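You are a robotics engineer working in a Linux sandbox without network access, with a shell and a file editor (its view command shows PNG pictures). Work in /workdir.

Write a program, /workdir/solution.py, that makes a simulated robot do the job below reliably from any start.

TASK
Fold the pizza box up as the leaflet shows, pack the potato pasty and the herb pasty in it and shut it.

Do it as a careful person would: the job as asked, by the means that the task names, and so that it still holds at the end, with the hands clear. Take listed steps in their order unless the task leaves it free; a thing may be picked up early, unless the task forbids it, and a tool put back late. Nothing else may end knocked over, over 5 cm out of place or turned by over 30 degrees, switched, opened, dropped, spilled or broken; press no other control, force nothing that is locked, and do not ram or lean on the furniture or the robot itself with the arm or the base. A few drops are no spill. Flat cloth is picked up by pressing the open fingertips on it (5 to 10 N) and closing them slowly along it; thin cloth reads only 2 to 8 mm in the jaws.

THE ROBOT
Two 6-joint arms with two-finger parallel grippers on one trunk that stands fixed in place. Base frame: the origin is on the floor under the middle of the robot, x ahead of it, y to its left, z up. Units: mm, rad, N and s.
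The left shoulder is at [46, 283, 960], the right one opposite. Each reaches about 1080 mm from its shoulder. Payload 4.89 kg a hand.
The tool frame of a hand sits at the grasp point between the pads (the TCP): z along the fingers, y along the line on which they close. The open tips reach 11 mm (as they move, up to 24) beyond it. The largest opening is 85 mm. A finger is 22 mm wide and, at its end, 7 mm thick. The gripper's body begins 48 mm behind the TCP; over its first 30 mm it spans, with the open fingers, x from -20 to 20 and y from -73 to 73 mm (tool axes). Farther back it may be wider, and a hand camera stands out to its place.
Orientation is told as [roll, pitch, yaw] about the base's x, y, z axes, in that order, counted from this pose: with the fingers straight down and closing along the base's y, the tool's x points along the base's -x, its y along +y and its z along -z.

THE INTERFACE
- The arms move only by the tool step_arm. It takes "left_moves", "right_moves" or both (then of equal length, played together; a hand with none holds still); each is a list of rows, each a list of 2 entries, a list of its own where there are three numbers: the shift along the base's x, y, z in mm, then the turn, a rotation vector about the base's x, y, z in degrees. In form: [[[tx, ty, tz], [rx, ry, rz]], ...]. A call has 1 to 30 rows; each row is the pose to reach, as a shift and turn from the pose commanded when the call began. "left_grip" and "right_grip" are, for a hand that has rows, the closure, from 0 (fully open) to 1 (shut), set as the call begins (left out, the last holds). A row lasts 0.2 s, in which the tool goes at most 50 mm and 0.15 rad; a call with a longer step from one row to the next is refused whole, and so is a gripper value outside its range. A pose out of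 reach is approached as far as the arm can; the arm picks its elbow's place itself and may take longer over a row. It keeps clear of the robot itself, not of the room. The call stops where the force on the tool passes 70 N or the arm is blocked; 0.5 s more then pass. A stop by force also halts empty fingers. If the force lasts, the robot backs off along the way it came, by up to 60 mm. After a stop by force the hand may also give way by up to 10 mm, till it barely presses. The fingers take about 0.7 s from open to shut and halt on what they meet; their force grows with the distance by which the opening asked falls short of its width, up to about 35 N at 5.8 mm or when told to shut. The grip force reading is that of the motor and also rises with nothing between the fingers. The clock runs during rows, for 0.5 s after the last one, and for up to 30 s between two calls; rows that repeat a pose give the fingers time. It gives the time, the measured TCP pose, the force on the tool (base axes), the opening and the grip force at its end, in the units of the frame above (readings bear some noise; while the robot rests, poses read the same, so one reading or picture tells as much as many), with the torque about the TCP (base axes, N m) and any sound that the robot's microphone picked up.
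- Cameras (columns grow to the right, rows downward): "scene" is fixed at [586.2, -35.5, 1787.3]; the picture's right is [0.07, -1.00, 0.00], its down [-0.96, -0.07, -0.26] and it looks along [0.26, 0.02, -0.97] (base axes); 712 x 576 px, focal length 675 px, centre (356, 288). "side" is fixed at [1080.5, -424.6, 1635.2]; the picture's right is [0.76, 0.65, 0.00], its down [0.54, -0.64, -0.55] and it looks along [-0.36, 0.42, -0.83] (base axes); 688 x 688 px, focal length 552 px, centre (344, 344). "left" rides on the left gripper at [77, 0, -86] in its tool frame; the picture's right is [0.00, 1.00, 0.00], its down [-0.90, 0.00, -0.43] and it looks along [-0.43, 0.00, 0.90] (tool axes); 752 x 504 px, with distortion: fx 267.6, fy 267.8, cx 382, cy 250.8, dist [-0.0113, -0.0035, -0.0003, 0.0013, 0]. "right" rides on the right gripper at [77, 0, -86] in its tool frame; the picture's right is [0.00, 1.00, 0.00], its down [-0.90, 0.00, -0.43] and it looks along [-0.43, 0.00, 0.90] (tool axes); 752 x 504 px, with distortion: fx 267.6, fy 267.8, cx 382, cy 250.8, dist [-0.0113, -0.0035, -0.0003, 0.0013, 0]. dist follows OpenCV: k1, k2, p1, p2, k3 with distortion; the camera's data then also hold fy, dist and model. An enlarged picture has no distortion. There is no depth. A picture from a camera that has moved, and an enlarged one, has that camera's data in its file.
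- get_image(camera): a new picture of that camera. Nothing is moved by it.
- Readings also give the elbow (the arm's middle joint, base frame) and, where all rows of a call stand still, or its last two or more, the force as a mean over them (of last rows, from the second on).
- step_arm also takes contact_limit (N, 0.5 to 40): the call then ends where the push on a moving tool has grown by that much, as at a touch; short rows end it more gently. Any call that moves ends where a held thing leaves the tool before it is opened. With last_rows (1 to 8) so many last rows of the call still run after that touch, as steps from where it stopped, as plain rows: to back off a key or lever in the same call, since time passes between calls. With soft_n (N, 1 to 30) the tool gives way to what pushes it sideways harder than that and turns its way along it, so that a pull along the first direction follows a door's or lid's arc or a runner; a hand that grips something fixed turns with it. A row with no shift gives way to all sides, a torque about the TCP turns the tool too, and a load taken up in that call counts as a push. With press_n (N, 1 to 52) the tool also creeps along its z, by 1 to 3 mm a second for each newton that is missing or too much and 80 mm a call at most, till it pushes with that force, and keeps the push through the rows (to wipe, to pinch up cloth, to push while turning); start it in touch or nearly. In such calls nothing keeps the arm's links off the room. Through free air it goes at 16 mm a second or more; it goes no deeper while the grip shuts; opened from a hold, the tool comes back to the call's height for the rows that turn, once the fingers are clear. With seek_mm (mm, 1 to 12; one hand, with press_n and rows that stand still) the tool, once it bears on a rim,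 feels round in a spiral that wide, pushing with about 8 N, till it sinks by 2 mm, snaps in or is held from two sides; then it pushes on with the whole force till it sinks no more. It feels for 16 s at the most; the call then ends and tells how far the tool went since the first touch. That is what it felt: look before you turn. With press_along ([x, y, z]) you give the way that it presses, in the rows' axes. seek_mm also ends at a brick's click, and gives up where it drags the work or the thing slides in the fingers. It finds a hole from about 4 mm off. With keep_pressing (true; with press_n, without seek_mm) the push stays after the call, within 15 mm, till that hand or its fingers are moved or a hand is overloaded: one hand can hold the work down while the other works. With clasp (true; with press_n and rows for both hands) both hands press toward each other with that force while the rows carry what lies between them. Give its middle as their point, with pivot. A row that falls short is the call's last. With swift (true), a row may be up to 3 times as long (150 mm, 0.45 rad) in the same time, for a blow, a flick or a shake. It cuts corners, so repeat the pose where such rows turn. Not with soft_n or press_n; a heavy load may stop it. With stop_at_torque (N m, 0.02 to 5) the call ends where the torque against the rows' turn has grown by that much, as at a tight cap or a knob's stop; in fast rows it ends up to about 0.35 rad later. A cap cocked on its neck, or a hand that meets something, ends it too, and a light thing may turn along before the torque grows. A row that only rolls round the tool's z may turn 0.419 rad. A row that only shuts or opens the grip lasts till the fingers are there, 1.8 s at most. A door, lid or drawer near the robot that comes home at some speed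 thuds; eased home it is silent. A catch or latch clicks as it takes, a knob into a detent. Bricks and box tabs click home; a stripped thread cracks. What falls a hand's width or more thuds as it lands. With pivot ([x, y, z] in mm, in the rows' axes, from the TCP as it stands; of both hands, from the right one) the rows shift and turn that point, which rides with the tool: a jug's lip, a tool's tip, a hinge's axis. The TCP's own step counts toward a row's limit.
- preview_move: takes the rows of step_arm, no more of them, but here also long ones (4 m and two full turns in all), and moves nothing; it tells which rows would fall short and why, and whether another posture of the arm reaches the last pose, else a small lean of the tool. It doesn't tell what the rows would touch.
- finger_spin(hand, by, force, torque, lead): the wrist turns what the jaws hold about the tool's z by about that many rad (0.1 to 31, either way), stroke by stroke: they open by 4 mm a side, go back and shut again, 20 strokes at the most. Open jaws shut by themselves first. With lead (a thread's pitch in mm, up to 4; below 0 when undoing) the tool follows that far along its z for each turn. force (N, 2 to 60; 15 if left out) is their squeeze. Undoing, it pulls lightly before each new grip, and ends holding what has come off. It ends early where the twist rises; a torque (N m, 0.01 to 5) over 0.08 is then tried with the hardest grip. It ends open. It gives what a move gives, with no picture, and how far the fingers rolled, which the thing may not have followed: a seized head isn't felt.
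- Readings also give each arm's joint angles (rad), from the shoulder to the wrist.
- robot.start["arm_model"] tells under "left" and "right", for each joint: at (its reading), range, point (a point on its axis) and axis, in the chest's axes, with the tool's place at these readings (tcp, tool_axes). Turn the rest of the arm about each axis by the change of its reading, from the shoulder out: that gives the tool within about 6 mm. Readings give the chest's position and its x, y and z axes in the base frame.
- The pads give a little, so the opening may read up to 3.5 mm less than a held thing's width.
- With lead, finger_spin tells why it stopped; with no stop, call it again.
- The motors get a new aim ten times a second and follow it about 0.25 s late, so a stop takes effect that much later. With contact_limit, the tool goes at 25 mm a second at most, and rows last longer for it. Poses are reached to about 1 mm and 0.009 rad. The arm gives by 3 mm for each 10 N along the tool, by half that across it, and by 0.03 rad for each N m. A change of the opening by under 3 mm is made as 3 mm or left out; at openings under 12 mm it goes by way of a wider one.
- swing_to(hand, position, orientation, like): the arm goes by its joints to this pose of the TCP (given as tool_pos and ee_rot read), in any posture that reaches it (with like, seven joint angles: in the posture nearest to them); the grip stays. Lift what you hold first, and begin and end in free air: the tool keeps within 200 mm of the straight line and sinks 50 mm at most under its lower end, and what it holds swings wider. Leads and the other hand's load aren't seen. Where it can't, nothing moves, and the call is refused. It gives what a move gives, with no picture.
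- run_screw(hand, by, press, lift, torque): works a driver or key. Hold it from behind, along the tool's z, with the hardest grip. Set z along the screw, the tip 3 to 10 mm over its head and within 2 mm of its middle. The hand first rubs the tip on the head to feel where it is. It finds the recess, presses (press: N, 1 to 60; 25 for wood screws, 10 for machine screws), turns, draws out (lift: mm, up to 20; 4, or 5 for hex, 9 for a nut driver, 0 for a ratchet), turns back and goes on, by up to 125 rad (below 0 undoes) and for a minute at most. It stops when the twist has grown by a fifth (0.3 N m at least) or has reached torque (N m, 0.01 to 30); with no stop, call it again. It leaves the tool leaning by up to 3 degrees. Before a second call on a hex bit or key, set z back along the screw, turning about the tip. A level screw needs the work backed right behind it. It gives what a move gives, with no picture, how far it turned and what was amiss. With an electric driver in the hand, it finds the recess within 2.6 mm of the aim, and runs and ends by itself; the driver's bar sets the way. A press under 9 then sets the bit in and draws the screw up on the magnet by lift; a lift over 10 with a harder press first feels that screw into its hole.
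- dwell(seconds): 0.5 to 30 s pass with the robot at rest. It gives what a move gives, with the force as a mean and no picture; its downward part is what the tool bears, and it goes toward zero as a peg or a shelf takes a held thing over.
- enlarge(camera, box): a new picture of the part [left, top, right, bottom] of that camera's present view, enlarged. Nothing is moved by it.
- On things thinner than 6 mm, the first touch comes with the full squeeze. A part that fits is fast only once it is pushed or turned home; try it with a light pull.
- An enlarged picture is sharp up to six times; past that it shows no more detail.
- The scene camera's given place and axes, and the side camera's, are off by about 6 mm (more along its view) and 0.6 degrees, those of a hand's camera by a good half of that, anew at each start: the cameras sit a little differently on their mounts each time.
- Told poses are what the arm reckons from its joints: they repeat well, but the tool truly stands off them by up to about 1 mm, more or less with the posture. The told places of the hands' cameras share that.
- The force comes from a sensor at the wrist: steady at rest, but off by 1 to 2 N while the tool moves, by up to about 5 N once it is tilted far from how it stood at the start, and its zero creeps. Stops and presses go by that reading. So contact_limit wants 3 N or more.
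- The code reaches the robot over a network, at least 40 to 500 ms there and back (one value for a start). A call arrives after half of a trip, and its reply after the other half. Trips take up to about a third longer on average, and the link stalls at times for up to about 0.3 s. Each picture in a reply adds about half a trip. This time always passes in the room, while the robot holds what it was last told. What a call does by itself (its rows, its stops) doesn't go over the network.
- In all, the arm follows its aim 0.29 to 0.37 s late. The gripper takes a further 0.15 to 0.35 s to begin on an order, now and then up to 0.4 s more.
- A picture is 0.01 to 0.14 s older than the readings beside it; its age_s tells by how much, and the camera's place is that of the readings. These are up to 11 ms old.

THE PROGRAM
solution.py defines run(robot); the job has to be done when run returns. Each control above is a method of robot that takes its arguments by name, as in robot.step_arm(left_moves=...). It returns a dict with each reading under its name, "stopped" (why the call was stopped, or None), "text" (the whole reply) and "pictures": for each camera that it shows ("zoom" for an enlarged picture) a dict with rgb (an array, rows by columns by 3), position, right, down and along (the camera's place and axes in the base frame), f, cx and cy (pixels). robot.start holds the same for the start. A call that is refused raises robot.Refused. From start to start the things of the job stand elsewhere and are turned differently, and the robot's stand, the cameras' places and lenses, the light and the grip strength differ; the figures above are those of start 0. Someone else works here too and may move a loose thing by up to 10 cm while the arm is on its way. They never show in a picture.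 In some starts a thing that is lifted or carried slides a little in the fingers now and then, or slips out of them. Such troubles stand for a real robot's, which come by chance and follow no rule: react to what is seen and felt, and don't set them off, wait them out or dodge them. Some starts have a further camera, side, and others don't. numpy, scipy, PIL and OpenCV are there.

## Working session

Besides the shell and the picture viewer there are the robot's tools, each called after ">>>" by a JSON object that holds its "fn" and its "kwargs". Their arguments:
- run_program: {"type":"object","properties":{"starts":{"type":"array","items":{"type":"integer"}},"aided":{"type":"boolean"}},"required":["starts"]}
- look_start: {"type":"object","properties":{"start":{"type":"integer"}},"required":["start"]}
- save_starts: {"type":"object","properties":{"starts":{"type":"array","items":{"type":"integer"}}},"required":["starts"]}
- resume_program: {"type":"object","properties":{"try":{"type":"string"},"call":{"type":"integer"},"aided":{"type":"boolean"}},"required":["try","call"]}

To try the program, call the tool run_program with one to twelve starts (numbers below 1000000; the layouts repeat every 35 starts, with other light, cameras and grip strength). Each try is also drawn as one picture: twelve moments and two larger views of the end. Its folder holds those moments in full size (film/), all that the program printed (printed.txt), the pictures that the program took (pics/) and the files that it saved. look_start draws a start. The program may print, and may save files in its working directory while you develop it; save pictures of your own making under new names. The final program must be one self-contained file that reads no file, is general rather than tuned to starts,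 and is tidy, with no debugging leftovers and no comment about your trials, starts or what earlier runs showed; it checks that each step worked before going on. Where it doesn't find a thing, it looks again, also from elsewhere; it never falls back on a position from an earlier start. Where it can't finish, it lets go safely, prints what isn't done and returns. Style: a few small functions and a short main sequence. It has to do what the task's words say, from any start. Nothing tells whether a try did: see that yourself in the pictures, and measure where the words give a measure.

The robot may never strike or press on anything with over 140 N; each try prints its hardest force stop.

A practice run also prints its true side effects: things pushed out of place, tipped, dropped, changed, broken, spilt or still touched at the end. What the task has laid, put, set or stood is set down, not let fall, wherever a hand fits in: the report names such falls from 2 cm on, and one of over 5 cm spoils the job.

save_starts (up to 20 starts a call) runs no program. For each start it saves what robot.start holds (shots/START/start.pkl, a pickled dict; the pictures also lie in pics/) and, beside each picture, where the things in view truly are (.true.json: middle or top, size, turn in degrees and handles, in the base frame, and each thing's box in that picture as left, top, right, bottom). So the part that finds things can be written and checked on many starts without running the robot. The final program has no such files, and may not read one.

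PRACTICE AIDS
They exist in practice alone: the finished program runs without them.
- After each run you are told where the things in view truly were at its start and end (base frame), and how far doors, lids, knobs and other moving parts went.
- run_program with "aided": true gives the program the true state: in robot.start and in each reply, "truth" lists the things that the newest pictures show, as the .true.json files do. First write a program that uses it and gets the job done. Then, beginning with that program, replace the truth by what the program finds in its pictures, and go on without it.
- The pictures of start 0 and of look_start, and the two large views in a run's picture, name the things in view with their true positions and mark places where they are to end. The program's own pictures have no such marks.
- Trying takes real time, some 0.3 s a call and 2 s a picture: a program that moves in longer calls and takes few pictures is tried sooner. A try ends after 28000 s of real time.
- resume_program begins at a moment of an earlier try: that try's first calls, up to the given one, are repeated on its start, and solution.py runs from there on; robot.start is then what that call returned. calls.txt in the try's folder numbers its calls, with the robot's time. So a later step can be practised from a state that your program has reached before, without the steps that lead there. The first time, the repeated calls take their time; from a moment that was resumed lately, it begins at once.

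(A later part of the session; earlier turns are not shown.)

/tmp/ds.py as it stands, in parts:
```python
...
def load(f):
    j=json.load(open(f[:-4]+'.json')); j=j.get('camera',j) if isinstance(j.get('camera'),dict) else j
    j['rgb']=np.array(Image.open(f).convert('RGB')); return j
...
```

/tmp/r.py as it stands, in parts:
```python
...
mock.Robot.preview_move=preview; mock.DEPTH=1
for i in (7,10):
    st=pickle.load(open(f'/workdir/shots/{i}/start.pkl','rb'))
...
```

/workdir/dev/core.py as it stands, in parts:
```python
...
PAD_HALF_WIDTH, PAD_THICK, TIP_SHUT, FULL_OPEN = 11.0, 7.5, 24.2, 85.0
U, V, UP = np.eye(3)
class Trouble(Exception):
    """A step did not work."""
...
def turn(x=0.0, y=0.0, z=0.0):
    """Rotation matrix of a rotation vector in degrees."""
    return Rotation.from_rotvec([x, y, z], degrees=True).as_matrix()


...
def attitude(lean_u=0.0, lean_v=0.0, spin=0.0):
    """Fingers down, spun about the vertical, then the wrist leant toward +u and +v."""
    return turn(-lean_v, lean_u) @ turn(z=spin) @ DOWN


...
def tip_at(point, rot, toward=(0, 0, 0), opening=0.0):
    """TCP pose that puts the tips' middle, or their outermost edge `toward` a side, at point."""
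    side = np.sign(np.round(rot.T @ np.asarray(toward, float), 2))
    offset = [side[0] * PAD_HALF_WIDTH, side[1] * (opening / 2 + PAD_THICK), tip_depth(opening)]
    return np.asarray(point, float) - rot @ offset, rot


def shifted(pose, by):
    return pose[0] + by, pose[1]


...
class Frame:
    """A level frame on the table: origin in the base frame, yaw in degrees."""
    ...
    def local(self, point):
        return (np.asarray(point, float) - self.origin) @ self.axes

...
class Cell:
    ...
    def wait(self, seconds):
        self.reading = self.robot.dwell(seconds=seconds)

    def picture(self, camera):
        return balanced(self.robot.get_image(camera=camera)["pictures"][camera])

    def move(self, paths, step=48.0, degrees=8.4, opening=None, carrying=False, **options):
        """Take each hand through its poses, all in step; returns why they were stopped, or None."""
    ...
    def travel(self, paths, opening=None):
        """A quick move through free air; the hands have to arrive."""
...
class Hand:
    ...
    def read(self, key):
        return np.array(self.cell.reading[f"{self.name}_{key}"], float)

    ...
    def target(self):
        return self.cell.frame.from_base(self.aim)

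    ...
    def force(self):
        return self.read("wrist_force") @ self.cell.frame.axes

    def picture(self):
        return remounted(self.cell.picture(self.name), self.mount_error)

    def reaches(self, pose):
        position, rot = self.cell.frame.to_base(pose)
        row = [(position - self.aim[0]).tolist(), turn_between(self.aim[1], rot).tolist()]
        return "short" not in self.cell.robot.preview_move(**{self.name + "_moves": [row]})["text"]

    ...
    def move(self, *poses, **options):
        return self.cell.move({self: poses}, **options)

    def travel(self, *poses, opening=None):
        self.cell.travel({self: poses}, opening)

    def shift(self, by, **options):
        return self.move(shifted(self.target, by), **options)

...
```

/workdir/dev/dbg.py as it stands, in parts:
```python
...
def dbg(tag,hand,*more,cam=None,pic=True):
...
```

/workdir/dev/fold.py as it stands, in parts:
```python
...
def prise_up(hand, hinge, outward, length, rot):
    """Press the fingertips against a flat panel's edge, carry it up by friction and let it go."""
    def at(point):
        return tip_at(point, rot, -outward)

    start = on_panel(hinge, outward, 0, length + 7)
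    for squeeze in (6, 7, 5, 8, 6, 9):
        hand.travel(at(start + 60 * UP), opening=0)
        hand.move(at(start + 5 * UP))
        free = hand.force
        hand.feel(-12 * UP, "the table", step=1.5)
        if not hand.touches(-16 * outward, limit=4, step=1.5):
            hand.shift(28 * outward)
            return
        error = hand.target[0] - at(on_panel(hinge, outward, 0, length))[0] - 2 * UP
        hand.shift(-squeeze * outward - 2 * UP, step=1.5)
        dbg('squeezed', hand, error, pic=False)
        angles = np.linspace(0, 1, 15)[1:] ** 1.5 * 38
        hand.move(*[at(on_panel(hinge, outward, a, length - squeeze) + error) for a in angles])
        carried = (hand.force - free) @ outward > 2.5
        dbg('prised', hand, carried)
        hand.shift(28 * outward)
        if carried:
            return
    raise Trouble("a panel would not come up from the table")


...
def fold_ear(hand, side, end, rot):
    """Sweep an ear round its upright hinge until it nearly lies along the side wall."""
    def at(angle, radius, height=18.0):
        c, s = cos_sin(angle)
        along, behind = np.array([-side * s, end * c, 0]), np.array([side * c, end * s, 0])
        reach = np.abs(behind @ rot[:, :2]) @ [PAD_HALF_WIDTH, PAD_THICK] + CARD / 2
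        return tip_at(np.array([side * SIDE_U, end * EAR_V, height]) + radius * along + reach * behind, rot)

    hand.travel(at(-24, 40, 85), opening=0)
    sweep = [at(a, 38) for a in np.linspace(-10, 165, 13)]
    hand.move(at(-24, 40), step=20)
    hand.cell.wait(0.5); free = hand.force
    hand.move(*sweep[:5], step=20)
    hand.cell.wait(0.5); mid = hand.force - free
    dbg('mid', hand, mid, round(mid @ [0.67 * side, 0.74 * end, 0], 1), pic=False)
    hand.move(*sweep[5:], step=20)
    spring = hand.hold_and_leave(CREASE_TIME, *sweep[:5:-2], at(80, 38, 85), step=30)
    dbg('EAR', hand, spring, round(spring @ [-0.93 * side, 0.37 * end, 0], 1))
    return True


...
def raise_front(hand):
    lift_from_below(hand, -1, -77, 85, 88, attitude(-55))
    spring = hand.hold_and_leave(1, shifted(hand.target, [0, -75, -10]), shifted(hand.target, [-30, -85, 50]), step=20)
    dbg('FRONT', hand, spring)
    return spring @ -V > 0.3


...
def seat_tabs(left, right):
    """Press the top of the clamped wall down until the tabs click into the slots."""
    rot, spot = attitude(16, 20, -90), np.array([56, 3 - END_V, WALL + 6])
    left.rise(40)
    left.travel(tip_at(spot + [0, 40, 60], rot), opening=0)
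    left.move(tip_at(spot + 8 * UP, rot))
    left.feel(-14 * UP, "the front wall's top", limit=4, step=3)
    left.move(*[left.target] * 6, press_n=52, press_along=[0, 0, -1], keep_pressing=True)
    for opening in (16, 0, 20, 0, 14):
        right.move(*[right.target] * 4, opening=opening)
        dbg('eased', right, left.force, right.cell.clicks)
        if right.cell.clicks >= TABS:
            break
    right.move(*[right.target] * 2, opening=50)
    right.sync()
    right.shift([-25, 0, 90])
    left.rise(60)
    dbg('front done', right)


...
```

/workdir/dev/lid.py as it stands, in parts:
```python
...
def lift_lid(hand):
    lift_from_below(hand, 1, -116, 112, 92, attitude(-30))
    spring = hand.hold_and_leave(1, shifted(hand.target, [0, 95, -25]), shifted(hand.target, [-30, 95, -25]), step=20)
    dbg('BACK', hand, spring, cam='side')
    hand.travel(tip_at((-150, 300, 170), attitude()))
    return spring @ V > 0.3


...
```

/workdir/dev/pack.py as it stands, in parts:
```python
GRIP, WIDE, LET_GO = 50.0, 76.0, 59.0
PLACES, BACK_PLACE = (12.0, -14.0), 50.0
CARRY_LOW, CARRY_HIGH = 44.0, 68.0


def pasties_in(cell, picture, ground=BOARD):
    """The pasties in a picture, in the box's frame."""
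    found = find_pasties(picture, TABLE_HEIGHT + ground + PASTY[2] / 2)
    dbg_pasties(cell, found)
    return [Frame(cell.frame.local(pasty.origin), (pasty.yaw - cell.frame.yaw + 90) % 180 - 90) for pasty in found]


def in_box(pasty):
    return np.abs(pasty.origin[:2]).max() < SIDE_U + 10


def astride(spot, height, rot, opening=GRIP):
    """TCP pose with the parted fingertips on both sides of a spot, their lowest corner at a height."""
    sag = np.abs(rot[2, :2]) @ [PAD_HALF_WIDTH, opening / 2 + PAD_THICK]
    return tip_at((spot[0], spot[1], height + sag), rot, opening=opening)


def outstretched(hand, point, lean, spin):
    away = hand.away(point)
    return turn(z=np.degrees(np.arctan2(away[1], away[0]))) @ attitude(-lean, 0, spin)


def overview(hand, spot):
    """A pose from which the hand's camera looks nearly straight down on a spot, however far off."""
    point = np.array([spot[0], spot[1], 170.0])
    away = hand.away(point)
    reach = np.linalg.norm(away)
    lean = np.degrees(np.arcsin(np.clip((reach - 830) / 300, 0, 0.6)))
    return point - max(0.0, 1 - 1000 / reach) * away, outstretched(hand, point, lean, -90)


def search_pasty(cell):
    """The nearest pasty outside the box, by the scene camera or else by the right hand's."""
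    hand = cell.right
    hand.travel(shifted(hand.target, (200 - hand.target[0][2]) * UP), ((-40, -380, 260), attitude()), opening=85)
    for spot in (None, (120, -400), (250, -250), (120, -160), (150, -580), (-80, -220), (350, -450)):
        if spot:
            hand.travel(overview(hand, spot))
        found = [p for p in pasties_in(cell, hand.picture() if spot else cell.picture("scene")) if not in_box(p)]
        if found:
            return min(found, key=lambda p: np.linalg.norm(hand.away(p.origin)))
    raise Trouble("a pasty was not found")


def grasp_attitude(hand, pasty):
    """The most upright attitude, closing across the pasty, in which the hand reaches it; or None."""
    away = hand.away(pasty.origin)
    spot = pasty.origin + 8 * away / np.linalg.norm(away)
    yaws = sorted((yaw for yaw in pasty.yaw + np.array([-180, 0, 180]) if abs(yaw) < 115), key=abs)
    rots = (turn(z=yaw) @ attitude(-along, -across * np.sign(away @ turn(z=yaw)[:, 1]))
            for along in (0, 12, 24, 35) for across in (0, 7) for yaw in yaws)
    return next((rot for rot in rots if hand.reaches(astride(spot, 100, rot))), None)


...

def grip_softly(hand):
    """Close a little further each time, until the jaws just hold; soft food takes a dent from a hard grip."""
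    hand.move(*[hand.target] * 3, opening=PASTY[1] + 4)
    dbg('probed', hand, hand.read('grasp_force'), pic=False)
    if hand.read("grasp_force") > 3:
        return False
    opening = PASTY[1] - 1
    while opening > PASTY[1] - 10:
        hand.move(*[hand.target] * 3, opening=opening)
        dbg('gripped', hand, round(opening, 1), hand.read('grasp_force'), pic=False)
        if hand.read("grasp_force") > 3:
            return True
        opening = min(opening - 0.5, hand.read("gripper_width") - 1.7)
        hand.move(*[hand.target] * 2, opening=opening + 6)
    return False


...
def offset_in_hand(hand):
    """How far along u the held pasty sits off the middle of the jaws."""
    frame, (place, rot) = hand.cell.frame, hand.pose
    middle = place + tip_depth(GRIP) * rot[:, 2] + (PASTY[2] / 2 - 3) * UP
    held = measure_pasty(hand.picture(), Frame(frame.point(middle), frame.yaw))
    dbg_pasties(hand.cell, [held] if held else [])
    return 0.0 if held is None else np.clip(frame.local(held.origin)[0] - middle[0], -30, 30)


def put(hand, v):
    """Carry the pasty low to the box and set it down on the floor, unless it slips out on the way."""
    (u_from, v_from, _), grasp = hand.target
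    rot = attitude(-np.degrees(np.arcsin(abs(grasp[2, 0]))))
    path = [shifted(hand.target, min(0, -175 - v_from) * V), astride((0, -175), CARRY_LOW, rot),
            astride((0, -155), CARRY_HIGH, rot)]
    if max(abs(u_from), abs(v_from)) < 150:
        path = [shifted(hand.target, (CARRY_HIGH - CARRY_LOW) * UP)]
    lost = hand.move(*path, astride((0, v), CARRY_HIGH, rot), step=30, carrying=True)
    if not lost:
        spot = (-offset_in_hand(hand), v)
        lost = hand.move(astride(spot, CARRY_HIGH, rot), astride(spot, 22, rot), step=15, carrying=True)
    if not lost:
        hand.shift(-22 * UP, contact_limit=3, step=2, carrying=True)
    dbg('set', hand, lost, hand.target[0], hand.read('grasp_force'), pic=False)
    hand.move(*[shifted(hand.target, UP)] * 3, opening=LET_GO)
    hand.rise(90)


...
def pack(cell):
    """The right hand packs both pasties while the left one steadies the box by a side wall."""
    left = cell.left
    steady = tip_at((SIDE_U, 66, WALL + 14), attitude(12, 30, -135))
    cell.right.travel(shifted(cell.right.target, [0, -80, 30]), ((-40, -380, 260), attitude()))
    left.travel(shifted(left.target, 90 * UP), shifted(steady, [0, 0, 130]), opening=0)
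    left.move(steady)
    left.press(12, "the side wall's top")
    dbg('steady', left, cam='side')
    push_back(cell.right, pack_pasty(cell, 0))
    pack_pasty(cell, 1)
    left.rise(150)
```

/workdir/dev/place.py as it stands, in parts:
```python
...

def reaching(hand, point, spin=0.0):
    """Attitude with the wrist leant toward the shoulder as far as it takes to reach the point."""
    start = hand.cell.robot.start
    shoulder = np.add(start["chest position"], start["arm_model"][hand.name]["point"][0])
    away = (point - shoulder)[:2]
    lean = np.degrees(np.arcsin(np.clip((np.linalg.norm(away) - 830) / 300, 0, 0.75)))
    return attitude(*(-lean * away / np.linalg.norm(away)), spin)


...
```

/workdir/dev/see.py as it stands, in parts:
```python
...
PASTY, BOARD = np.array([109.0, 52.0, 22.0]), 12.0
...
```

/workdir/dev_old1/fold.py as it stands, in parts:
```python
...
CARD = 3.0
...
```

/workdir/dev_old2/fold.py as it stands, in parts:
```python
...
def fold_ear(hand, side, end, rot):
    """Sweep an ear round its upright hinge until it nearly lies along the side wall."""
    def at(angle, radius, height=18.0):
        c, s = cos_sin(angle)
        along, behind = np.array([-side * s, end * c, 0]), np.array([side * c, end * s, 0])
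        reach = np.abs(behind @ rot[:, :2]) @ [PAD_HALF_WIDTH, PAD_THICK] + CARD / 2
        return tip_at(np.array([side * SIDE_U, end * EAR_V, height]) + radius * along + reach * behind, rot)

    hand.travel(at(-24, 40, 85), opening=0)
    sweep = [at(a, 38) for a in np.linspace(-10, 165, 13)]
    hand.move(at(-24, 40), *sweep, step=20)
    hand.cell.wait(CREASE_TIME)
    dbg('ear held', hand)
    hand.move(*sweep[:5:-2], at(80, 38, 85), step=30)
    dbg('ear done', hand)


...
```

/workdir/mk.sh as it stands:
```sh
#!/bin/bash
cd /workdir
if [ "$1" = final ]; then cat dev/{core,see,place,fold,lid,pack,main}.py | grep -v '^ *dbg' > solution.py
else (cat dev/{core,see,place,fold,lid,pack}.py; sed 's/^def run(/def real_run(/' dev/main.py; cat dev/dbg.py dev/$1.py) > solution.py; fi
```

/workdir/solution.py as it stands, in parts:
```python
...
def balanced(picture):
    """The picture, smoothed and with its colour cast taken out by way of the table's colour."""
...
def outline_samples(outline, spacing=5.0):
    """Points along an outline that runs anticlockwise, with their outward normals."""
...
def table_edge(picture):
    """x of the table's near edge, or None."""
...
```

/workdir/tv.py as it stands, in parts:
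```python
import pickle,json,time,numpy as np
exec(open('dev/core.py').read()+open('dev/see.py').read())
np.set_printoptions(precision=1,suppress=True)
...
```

```bash
cd /workdir && for s in 4 9 12 3; do grep -m1 " held:" runs/037_start$s/printed.txt | cut -c1-110; done; python3 - <<'EOF'
def sub(f,a,b):
    s=open(f).read(); assert s.count(a)==1,(f,a,s.count(a)); open(f,'w').write(s.replace(a,b))
F='dev/fold.py'; L='dev/lid.py'; C='dev/core.py'; P='dev/pack.py'
sub(C,'''        return self.read("wrist_force") @ self.cell.frame.axes''','''        key = "mean force" if f"{self.name}_mean force" in self.cell.reading else "wrist_force"
        return self.read(key) @ self.cell.frame.axes''')
sub(F,'''            hand.shift(28 * outward)
            return
        error''','''            hand.shift(28 * outward)
            continue
        error''')
sub(F,'''    hand.move(at(-24, 40), step=20)
    hand.cell.wait(0.5); free = hand.force
    hand.move(*sweep[:5], step=20)
    hand.cell.wait(0.5); mid = hand.force - free
    dbg('mid', hand, mid, round(mid @ [0.67 * side, 0.74 * end, 0], 1), pic=False)
    hand.move(*sweep[5:], step=20)
''','''    hand.move(at(-24, 40), *sweep, step=20)
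''')
sub(F,'''    dbg('EAR', hand, spring, round(spring @ [-0.93 * side, 0.37 * end, 0], 1))
    return True
''','''    dbg('EAR', hand, spring, round(-side * spring[0], 2))
    return -side * spring[0] > 0.25
''')
sub(F,'''until it nearly lies along the side wall."""''','''until it nearly lies along the side wall; tells whether it was felt."""''')
sub(F,"for opening in (16, 0, 20, 0, 14):","for opening in (16, 0, 20, 0, 18, 0, 23):")
sub(F,"return spring @ -V > 0.3","return spring @ -V > 0.6")
sub(L,"return spring @ V > 0.3","return np.linalg.norm(spring) > 0.6")
s=open(P).read()
i=s.index('def astride'); j=s.index('def grip_softly')
s=s[:i]+'''def astride(spot, height, rot, opening=GRIP):
    """TCP pose with the fingertips on both sides of a spot, their lowest corner at a height."""
    sag = np.abs(rot[2, :2]) @ [PAD_HALF_WIDTH, opening / 2 + PAD_THICK]
    return tip_at((spot[0], spot[1], height + sag), rot, opening=opening)


def outstretched(hand, point, lean, spin):
    away = hand.away(point)
    return turn(z=np.degrees(np.arctan2(away[1], away[0]))) @ attitude(-lean, 0, spin)


def go_over(hand, spot):
    """Go to where the hand's camera looks nearly straight down on a spot, however far off."""
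    point = np.array([spot[0], spot[1], 170.0])
    away = hand.away(point)
    reach = np.linalg.norm(away)
    place = point - max(0.0, 1 - 990 / reach) * away
    hand.travel(*[(place, outstretched(hand, point, min(lean_to_reach(reach), 36), spin)) for spin in (-20, -90)],
                opening=WIDE)


def search_pasty(cell):
    """The nearest pasty outside the box, by the scene camera or else by the right hand's."""
    hand = cell.right
    hand.travel(shifted(hand.target, (170 - hand.target[0][2]) * UP), ASIDE, opening=WIDE)
    for spot in (None, (120, -400), (250, -250), (120, -160), (150, -580), (-80, -220), (350, -450)):
        if spot:
            go_over(hand, spot)
        found = [p for p in pasties_in(cell, hand.picture() if spot else cell.picture("scene")) if not in_box(p)]
        if found:
            return min(found, key=lambda p: np.linalg.norm(hand.away(p.origin)))
    raise Trouble("a pasty was not found")


def grasp_attitude(hand, pasty, to_spare):
    """The most upright attitude, closing across the pasty, in which the hand reaches it; or None."""
    away = hand.away(pasty.origin)
    spot = pasty.origin + to_spare * away / np.linalg.norm(away)
    yaws = sorted((yaw for yaw in pasty.yaw + np.array([-180, 0, 180]) if abs(yaw) < 115), key=abs)
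    rots = (turn(z=yaw) @ attitude(-lean) for lean in (0, 12, 24) for yaw in yaws)
    return next((rot for rot in rots if hand.reaches(astride(spot, 100, rot))), None)


def look_closely(hand, pasty):
    """Come down over a pasty, look by look; returns it (None if it is gone) and the attitude to take it in."""
    boxed = in_box(pasty)
    for height in (100, 60, 60, 60):
        rot = grasp_attitude(hand, pasty, 8)
        if rot is None:
            go_over(hand, pasty.origin)
        else:
            hand.travel(astride(pasty.origin, height + 20 * boxed, rot), opening=WIDE)
        seen = [p for p in pasties_in(hand.cell, hand.picture(), CARD if boxed else BOARD) if in_box(p) == boxed]
        before, pasty = pasty, min(seen, key=lambda p: np.linalg.norm(pasty.local(p.origin)), default=None)
        if pasty is None:
            break
        turned = (pasty.yaw - before.yaw + 90) % 180 - 90
        if height < 100 and np.linalg.norm(before.local(pasty.origin)[:2]) < 7 and abs(turned) < 6:
            return pasty, None if rot is None else turn(z=turned) @ rot
    return None, None


def draw_nearer(hand, pasty):
    """Hook a pasty that is too far off to be taken and draw it along the board."""
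    away = hand.away(pasty.origin)
    across, by = pasty.axes[:, 1] * np.sign(pasty.axes[:, 1] @ away), np.clip(np.linalg.norm(away) - 880, 30, 75)
    behind = pasty.origin + (PASTY[1] / 2 + 27) * across
    poses = (astride(behind, BOARD + 3, outstretched(hand, behind, lean, -160), 0) for lean in (30, 40, 50, 58))
    start = next((pose for pose in poses if hand.reaches(shifted(pose, 4 * across + 35 * UP))), None)
    if start is None:
        raise Trouble("a pasty is out of reach")
    end = shifted(start, -(by + 20) * across)
    hand.travel(shifted(start, 110 * UP - 60 * across), shifted(start, 35 * UP), opening=0)
    hand.move(start, end, step=10)
    dbg('drawn', hand)
    hand.move(shifted(end, 10 * across), shifted(end, 100 * UP))
    go_over(hand, pasty.origin - by * across)
    return Frame(pasty.origin - by * across, pasty.yaw)


'''+s[j:]
s=s.replace("def grasp_attitude(hand, pasty, to_spare):","def grasp_attitude(hand, pasty):").replace("to_spare * away","8 * away").replace("grasp_attitude(hand, pasty, 8)","grasp_attitude(hand, pasty)")
open(P,'w').write(s)
sub(P,"CARRY_LOW, CARRY_HIGH = 44.0, 68.0\n","CARRY_LOW, CARRY_HIGH = 42.0, 66.0\nASIDE = (-40, -380, 260), attitude()\n")
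sub(P,"((-40, -380, 260), attitude()))","ASIDE)")
sub(P,'''    return 0.0 if held is None else np.clip(frame.local(held.origin)[0] - middle[0], -30, 30)''','''    if held is None or abs(held.yaw - frame.yaw) > 10:
        return 0.0
    return np.clip(frame.local(held.origin)[0] - middle[0], -30, 30)''')
sub(P,"*path, astride((0, v), CARRY_HIGH, rot), step=30","*path, astride((0, -40), CARRY_HIGH, rot), step=30")
sub(P,"astride(spot, 22, rot), step=15","astride(spot, 14, rot), step=15")
sub(P,"hand.shift(-22 * UP, contact_limit=3","hand.shift(-13 * UP, contact_limit=3")
sub('dev/place.py','''def reaching(hand, point, spin=0.0):
    """Attitude with the wrist leant toward the shoulder as far as it takes to reach the point."""
    start = hand.cell.robot.start
    shoulder = np.add(start["chest position"], start["arm_model"][hand.name]["point"][0])
    away = (point - shoulder)[:2]
    lean = np.degrees(np.arcsin(np.clip((np.linalg.norm(away) - 830) / 300, 0, 0.75)))
    return attitude(*(-lean * away / np.linalg.norm(away)), spin)
''','''def lean_to_reach(distance):
    """How far the wrist has to lean toward the shoulder for the fingers to get so far from it."""
    return np.degrees(np.arcsin(np.clip((distance - 830) / 300, 0, 0.75)))


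def reaching(hand, point):
    away = hand.away(point)[:2]
    return attitude(*(-lean_to_reach(np.linalg.norm(away)) * away / np.linalg.norm(away)))
''')
EOF
./mk.sh full; sed -i 's/for i in (7,10)/for i in (0,4,7,8,10,14,15)/; s/^print(np.array(mock.ST.*//' /tmp/r.py; python3 /tmp/r.py
```

```text
84s held: e=[0.5 0.5 1.4] F=[-4.7 -4.   3.4] w=0.0 box [ 1 -1  1] 0 Ls=137 Lfe=-4 Lbe=-4
72s held: e=[-0.1  0.1  2.2] F=[-2.4 -2.3  3.8] w=0.0 box [1 1 1] -1 Ls=136 Lfe=-3 Lbe=-3
86s held: e=[-1.  -0.8  1.2] F=[-3.2 -2.3  4.5] w=0.0 box [1 0 1] 0 Ls=136 Lfe=-3 Lbe=-3
77s held: e=[-0.5  0.2  1.4] F=[-3.8 -3.   4.3] w=0.0 box [4 1 1] -1 Ls=135
0 edge589 [ 229 -338] lean [0. 0.] [ 323 -373] lean [-12.   0.] | err [] gap 50 low 74 lim 0.7
4 edge571 [ 274 -277] lean [0. 0.] draw [ 299 -268] lean [0. 0.] | err [] gap 50 low 74 lim 0.4
7 edge568 [ 305 -339] lean [0. 0.] draw [ 330 -336] lean [-12.   0.] | err [] gap 50 low 74 lim 0.4
8 edge632 [ 219 -350] lean [0. 0.] [ 311 -391] lean [-24.   0.] | err [] gap 50 low 66 lim 0.7
10 edge633 [ 314 -274] lean [-24.   0.] draw draw [ 278 -237] lean [-12.   0.] | err [] gap 59 low 40 lim 0.3
14 edge571 [ 227 -379] lean [0. 0.] [ 326 -361] lean [0. 0.] | err [] gap 50 low 74 lim 0.7
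15 edge614 [ 153 -186] lean [0. 0.] draw [ 200 -162] lean [0. 0.] | err [] gap 50 low 74 lim 0.4
```

```bash
cd /workdir && cat > /tmp/sw.py <<'EOF'
import sys,json,pickle,numpy as np,importlib.util
sp=importlib.util.spec_from_file_location('solution','/workdir/solution.py'); S=importlib.util.module_from_spec(sp); sp.loader.exec_module(S)
pts=S.outline_samples(S.OUTLINE,4)[0]
def clear(f,board):
    q=np.abs(board.local(f.point(pts))[:,:2])-[75,110]
    return (np.linalg.norm(np.maximum(q,0),axis=1)+np.minimum(q.max(1),0)).min()
for i in range(20):
    st=pickle.load(open(f'/workdir/shots/{i}/start.pkl','rb'))
    T={x['name']:x for c in st['pictures'] for x in json.load(open(f'/workdir/shots/{i}/pics/000_{c}.true.json'))['things']}
    edge=S.table_edge(S.balanced(st['pictures']['scene']))
    a,b=T['potato pasty'],T['herb pasty']; board=S.Frame((np.array(a['centre'])+b['centre'])/2,a['yaw']-4.5)
    s=S.Frame(T['pizza box']['centre'],T['pizza box']['yaw']); out=f"{i:2} box {s.origin[:2]} {s.yaw:.0f} edge {edge:.0f} start {clear(s,board):.0f}"
    for Y in (170,200):
        g=S.Frame((edge+47,Y,741)); way=g.origin-s.origin; det=max(0,60-np.linalg.norm(way)/3)*S.V
        c=[clear(S.Frame(s.origin+k*way+(1-abs(2*k-1))*det,s.yaw*(1-k)),board) for k in np.linspace(0,1,21)]
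        out+=f" | Y{Y} min {min(c):.0f} at {np.argmin(c)/20} end {c[-1]:.0f}"
    print(out)
EOF
python3 /tmp/sw.py; grep blank runs/036_start16/printed.txt | cut -c1-140
```

```text
 0 box [786.  38.] 4 edge 589 start -2 | Y170 min -2 at 0.0 end 181 | Y200 min -2 at 0.0 end 204
 1 box [779. 158.] 0 edge 576 start -2 | Y170 min -5 at 0.05 end 58 | Y200 min -4 at 0.05 end 85
 2 box [802. 175.] 20 edge 629 start 20 | Y170 min 16 at 0.05 end 39 | Y200 min 17 at 0.05 end 62
 3 box [753. 183.] -14 edge 642 start 136 | Y170 min 136 at 0.0 end 139 | Y200 min 136 at 0.0 end 168
 4 box [796. 174.] 13 edge 571 start 69 | Y170 min 69 at 0.0 end 173 | Y200 min 69 at 0.0 end 197
 5 box [777.  70.] -17 edge 581 start 5 | Y170 min 5 at 0.0 end 146 | Y200 min 5 at 0.0 end 171
 6 box [803.  95.] 27 edge 627 start 30 | Y170 min 30 at 0.0 end 142 | Y200 min 30 at 0.0 end 168
 7 box [785.  49.] -20 edge 568 start 58 | Y170 min 58 at 0.0 end 229 | Y200 min 58 at 0.0 end 252
 8 box [769. -17.] -29 edge 632 start 33 | Y170 min 33 at 0.0 end 187 | Y200 min 33 at 0.0 end 210
 9 box [731. -38.] -5 edge 593 start 3 | Y170 min 3 at 0.0 end 225 | Y200 min 3 at 0.0 end 255
10 box [793. 204.] 4 edge 633 start 146 | Y170 min 146 at 0.0 end 216 | Y200 min 146 at 0.0 end 233
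11 box [830. 186.] 0 edge 578 start 84 | Y170 min 84 at 0.0 end 113 | Y200 min 84 at 0.0 end 138
12 box [852. 187.] 17 edge 677 start 160 | Y170 min 158 at 1.0 end 158 | Y200 min 160 at 0.0 end 188
13 box [750. 110.] 39 edge 593 start 40 | Y170 min 40 at 0.15 end 107 | Y200 min 40 at 0.0 end 133
14 box [804.  46.] 5 edge 571 start 55 | Y170 min 55 at 0.0 end 215 | Y200 min 55 at 0.0 end 243
15 box [828. 238.] 50 edge 614 start 16 | Y170 min 15 at 0.1 end 20 | Y200 min 16 at 0.0 end 48
16 box [843. 187.] 35 edge 572 start 30 | Y170 min -11 at 0.4 end 50 | Y200 min -3 at 0.35 end 71
17 box [803. 240.] 9 edge 567 start 47 | Y170 min 20 at 0.65 end 53 | Y200 min 36 at 0.6 end 77
18 box [831. 213.] -9 edge 676 start 36 | Y170 min 36 at 0.0 end 51 | Y200 min 36 at 0.0 end 74
19 box [742. 262.] 1 edge 575 start 70 | Y170 min 55 at 0.4 end 63 | Y200 min 67 at 0.25 end 84
14s blank [841.8 188.  740. ] 34.7 mount [-1.7 -5.  -5.6 -0.5 -0.4 -0.1] len 1055.0 edge 580.7 true ([843.0, 187.0, 741.0], 35.0)
32s blank [671.9 164.1 740. ] 11.2 mount [-0.   0.  -0.1 -0.   0.   0. ] len 860.0 edge None true ([672.0, 163.0, 742.0], 11.0)
48s blank [639.5 169.2 740. ] 3.6 mount [-0.   0.1 -0.1 -0.   0.   0. ] len 795.0 edge None true ([640.0, 169.0, 742.0], 3.0)
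65s blank [633.9 171.9 740. ] 1.2 mount [-0.   0.  -0.1 -0.   0.   0. ] len 790.0 edge None true ([634.0, 172.0, 742.0], 1.0)
79s blank [631.7 172.4 740. ] 0.4 mount [-0.   0.  -0.1 -0.   0.   0. ] len 790.0 edge None true ([632.0, 172.0, 742.0], 0.0)
```

```bash
cd /workdir && sed -i 's/for Y in (170,200):/for D in (0,40,60):/; s/g=S.Frame((edge+47,Y,741))/Y=D; g=S.Frame((edge+47,170,741))/; s/det=max(0,60/det=max(D,60/' /tmp/sw.py && python3 /tmp/sw.py | grep -E "^( 0| 1| 2| 5| 9|13|15|16|17|18|19)" | cut -c1-140
```

```text
 0 box [786.  38.] 4 edge 589 start -2 | Y0 min -2 at 0.0 end 181 | Y40 min -2 at 0.0 end 181 | Y60 min -2 at 0.0 end 181
 1 box [779. 158.] 0 edge 576 start -2 | Y0 min -5 at 0.05 end 58 | Y40 min -3 at 0.05 end 58 | Y60 min -2 at 0.0 end 58
 2 box [802. 175.] 20 edge 629 start 20 | Y0 min 16 at 0.05 end 39 | Y40 min 18 at 0.05 end 39 | Y60 min 20 at 0.05 end 39
 5 box [777.  70.] -17 edge 581 start 5 | Y0 min 5 at 0.0 end 146 | Y40 min 5 at 0.0 end 146 | Y60 min 5 at 0.0 end 146
 9 box [731. -38.] -5 edge 593 start 3 | Y0 min 3 at 0.0 end 225 | Y40 min 3 at 0.0 end 225 | Y60 min 3 at 0.0 end 225
13 box [750. 110.] 39 edge 593 start 40 | Y0 min 40 at 0.15 end 107 | Y40 min 40 at 0.0 end 107 | Y60 min 40 at 0.0 end 107
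15 box [828. 238.] 50 edge 614 start 16 | Y0 min 15 at 0.1 end 20 | Y40 min 16 at 0.0 end 20 | Y60 min 16 at 0.0 end 20
16 box [843. 187.] 35 edge 572 start 30 | Y0 min -11 at 0.4 end 50 | Y40 min 8 at 0.3 end 50 | Y60 min 19 at 0.3 end 50
17 box [803. 240.] 9 edge 567 start 47 | Y0 min 20 at 0.65 end 53 | Y40 min 42 at 0.75 end 53 | Y60 min 47 at 0.0 end 53
18 box [831. 213.] -9 edge 676 start 36 | Y0 min 36 at 0.0 end 51 | Y40 min 36 at 0.0 end 51 | Y60 min 36 at 0.0 end 51
19 box [742. 262.] 1 edge 575 start 70 | Y0 min 55 at 0.4 end 63 | Y40 min 63 at 1.0 end 63 | Y60 min 63 at 1.0 end 63
```

```bash
cd /workdir && cat mk.sh && wc -l dev/*.py && cat dev/place.py
```

```text
#!/bin/bash
cd /workdir
if [ "$1" = final ]; then cat dev/{core,see,place,fold,lid,pack,main}.py | grep -v '^ *dbg' > solution.py
else (cat dev/{core,see,place,fold,lid,pack}.py; sed 's/^def run(/def real_run(/' dev/main.py; cat dev/dbg.py dev/$1.py) > solution.py; fi
  244 dev/core.py
   60 dev/dbg.py
   18 dev/e1.py
   17 dev/e2.py
   31 dev/e3.py
   21 dev/e4.py
  220 dev/fold.py
    9 dev/full.py
   62 dev/lib0.py
  157 dev/lid.py
   25 dev/main.py
   78 dev/mock.py
  210 dev/pack.py
   95 dev/place.py
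   18 dev/sc.py
  189 dev/see.py
   31 dev/t1.py
   40 dev/t10.py
   22 dev/t11.py
    7 dev/t2.py
   12 dev/t3.py
   17 dev/t4.py
   12 dev/t5.py
   12 dev/t6.py
   21 dev/t7.py
   23 dev/t8.py
   26 dev/t9.py
 1677 total
# The blank is folded with its near side over the table's edge, where a finger gets under it.
WORK_Y, FROM_EDGE = 170.0, 52.0
LOOKOUTS = ((WORK_Y, 240), (WORK_Y - 70, 330), (WORK_Y + 70, 330))


def lean_to_reach(distance):
    """How far the wrist has to lean toward the shoulder for the fingers to get so far from it."""
    return np.degrees(np.arcsin(np.clip((distance - 830) / 300, 0, 0.75)))


def reaching(hand, point):
    away = hand.away(point)[:2]
    return attitude(*(-lean_to_reach(np.linalg.norm(away)) * away / np.linalg.norm(away)))


def park(cell):
    """Both hands up and aside, out of the cameras' way."""
    cell.frame = Frame()
    cell.travel({hand: [((hand.aim[0][0], hand.aim[0][1], 1000), hand.aim[1]), ((500, y, 1020), attitude())]
                 for hand, y in ((cell.left, 450), (cell.right, -350))})


def view_from(hand, x, y, height, spin=0.0):
    """A picture from the hand's camera, with the hand at a place over the table."""
    place = np.array([x, y, TABLE_HEIGHT + height])
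    hand.cell.frame = Frame()
    hand.travel((place, attitude()), *[(place, attitude(spin=spin))] * 2, opening=0)
    return hand.picture()


def survey(cell):
    """Calibrate the left hand's camera on the blank, seen from three sides, and find the table's edge."""
    rough = table_edge(cell.picture("scene")) or table_edge(cell.left.picture())
    if rough is None:
        raise Trouble("the table was not found")
    for y, height in LOOKOUTS:
        pictures = [view_from(cell.left, rough + 100, y, height, spin) for spin in (90, -90, 0)]
        blank, error, length = fit_outline(pictures, search_blank(pictures[-1]))
        edge = table_edge(remounted(pictures[-1], error))
        dbg_blank(cell, blank, error, length, edge)
        if length > 600 and edge is not None and abs(edge - rough) < 40:
            cell.left.mount_error, cell.edge = error, edge
            return blank
    raise Trouble("the flat box was not found")


def find_blank(cell):
    for y, height in LOOKOUTS:
        picture = view_from(cell.left, cell.edge + 100, y, height)
        blank, _, length = fit_outline([picture], search_blank(picture), doubt=MOUNT_DOUBT / 20)
        dbg_blank(cell, blank, _, length, None)
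        if length > 450:
            return blank
    raise Trouble("the flat box was not found")


def drag(cell, start, goal):
    """Slide the blank under two fingertips. It turns only while it travels, so a short way gets a detour."""
    on_lid = next((v for v in (230, 200, 170) if start.point((30, v, 0))[0] > cell.edge + 30), 140)
    spots, way = {cell.left: (30, on_lid, CARD), cell.right: (0, -60, CARD)}, goal.origin - start.origin
    detour = max(0.0, 60 - np.linalg.norm(way) / 3) * V
    stages = [Frame(start.origin + share * way + (1 - abs(2 * share - 1)) * detour,
                    start.yaw + share * (goal.yaw - start.yaw)) for share in np.linspace(0, 1, 7)]
    paths = {}
    for hand, spot in spots.items():
        points = [frame.point(spot) for frame in stages]
        rot = min((reaching(hand, point) for point in points), key=lambda r: -r[2, 2])
        paths[hand] = [tip_at(point + 3 * UP, rot, -UP) for point in points]
    press = {"press_n": 18, "press_along": [0, 0, -1]}
    cell.travel({hand: [shifted(path[0], 70 * UP)] for hand, path in paths.items()}, opening=0)
    cell.move({hand: path[:1] for hand, path in paths.items()}, step=25)
    cell.move({hand: path[:1] * 7 for hand, path in paths.items()}, **press)
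    cell.move({hand: path[1:] for hand, path in paths.items()}, step=24, **press)
    dbg('dragged', cell.left, cell.right.force, pic=False)
    cell.move({hand: [shifted(path[-1], 90 * UP), shifted(path[-1], [0, aside, 160])]
               for (hand, path), aside in zip(paths.items(), (0, -200))})
    cell.left.sync()
    cell.right.sync()


def place_blank(cell):
    """Bring the blank to the table's edge, square to it and between the arms."""
    park(cell)
    blank, ends = survey(cell), [(0, -190, 0), (0, 280, 0)]
    goal = Frame((cell.edge + FROM_EDGE, WORK_Y, TABLE_HEIGHT))
    for _ in range(8):
        drag(cell, blank, Frame(goal.origin - 5 * U))
        blank = find_blank(cell)
        misses = blank.point(ends) - goal.point(ends)
        if np.all(np.abs(misses[:, :2] + [2, 0]) < [[7, 20], [12, 20]]):
            cell.frame = blank
            return
    raise Trouble("the flat box would not slide to the table's edge")
```

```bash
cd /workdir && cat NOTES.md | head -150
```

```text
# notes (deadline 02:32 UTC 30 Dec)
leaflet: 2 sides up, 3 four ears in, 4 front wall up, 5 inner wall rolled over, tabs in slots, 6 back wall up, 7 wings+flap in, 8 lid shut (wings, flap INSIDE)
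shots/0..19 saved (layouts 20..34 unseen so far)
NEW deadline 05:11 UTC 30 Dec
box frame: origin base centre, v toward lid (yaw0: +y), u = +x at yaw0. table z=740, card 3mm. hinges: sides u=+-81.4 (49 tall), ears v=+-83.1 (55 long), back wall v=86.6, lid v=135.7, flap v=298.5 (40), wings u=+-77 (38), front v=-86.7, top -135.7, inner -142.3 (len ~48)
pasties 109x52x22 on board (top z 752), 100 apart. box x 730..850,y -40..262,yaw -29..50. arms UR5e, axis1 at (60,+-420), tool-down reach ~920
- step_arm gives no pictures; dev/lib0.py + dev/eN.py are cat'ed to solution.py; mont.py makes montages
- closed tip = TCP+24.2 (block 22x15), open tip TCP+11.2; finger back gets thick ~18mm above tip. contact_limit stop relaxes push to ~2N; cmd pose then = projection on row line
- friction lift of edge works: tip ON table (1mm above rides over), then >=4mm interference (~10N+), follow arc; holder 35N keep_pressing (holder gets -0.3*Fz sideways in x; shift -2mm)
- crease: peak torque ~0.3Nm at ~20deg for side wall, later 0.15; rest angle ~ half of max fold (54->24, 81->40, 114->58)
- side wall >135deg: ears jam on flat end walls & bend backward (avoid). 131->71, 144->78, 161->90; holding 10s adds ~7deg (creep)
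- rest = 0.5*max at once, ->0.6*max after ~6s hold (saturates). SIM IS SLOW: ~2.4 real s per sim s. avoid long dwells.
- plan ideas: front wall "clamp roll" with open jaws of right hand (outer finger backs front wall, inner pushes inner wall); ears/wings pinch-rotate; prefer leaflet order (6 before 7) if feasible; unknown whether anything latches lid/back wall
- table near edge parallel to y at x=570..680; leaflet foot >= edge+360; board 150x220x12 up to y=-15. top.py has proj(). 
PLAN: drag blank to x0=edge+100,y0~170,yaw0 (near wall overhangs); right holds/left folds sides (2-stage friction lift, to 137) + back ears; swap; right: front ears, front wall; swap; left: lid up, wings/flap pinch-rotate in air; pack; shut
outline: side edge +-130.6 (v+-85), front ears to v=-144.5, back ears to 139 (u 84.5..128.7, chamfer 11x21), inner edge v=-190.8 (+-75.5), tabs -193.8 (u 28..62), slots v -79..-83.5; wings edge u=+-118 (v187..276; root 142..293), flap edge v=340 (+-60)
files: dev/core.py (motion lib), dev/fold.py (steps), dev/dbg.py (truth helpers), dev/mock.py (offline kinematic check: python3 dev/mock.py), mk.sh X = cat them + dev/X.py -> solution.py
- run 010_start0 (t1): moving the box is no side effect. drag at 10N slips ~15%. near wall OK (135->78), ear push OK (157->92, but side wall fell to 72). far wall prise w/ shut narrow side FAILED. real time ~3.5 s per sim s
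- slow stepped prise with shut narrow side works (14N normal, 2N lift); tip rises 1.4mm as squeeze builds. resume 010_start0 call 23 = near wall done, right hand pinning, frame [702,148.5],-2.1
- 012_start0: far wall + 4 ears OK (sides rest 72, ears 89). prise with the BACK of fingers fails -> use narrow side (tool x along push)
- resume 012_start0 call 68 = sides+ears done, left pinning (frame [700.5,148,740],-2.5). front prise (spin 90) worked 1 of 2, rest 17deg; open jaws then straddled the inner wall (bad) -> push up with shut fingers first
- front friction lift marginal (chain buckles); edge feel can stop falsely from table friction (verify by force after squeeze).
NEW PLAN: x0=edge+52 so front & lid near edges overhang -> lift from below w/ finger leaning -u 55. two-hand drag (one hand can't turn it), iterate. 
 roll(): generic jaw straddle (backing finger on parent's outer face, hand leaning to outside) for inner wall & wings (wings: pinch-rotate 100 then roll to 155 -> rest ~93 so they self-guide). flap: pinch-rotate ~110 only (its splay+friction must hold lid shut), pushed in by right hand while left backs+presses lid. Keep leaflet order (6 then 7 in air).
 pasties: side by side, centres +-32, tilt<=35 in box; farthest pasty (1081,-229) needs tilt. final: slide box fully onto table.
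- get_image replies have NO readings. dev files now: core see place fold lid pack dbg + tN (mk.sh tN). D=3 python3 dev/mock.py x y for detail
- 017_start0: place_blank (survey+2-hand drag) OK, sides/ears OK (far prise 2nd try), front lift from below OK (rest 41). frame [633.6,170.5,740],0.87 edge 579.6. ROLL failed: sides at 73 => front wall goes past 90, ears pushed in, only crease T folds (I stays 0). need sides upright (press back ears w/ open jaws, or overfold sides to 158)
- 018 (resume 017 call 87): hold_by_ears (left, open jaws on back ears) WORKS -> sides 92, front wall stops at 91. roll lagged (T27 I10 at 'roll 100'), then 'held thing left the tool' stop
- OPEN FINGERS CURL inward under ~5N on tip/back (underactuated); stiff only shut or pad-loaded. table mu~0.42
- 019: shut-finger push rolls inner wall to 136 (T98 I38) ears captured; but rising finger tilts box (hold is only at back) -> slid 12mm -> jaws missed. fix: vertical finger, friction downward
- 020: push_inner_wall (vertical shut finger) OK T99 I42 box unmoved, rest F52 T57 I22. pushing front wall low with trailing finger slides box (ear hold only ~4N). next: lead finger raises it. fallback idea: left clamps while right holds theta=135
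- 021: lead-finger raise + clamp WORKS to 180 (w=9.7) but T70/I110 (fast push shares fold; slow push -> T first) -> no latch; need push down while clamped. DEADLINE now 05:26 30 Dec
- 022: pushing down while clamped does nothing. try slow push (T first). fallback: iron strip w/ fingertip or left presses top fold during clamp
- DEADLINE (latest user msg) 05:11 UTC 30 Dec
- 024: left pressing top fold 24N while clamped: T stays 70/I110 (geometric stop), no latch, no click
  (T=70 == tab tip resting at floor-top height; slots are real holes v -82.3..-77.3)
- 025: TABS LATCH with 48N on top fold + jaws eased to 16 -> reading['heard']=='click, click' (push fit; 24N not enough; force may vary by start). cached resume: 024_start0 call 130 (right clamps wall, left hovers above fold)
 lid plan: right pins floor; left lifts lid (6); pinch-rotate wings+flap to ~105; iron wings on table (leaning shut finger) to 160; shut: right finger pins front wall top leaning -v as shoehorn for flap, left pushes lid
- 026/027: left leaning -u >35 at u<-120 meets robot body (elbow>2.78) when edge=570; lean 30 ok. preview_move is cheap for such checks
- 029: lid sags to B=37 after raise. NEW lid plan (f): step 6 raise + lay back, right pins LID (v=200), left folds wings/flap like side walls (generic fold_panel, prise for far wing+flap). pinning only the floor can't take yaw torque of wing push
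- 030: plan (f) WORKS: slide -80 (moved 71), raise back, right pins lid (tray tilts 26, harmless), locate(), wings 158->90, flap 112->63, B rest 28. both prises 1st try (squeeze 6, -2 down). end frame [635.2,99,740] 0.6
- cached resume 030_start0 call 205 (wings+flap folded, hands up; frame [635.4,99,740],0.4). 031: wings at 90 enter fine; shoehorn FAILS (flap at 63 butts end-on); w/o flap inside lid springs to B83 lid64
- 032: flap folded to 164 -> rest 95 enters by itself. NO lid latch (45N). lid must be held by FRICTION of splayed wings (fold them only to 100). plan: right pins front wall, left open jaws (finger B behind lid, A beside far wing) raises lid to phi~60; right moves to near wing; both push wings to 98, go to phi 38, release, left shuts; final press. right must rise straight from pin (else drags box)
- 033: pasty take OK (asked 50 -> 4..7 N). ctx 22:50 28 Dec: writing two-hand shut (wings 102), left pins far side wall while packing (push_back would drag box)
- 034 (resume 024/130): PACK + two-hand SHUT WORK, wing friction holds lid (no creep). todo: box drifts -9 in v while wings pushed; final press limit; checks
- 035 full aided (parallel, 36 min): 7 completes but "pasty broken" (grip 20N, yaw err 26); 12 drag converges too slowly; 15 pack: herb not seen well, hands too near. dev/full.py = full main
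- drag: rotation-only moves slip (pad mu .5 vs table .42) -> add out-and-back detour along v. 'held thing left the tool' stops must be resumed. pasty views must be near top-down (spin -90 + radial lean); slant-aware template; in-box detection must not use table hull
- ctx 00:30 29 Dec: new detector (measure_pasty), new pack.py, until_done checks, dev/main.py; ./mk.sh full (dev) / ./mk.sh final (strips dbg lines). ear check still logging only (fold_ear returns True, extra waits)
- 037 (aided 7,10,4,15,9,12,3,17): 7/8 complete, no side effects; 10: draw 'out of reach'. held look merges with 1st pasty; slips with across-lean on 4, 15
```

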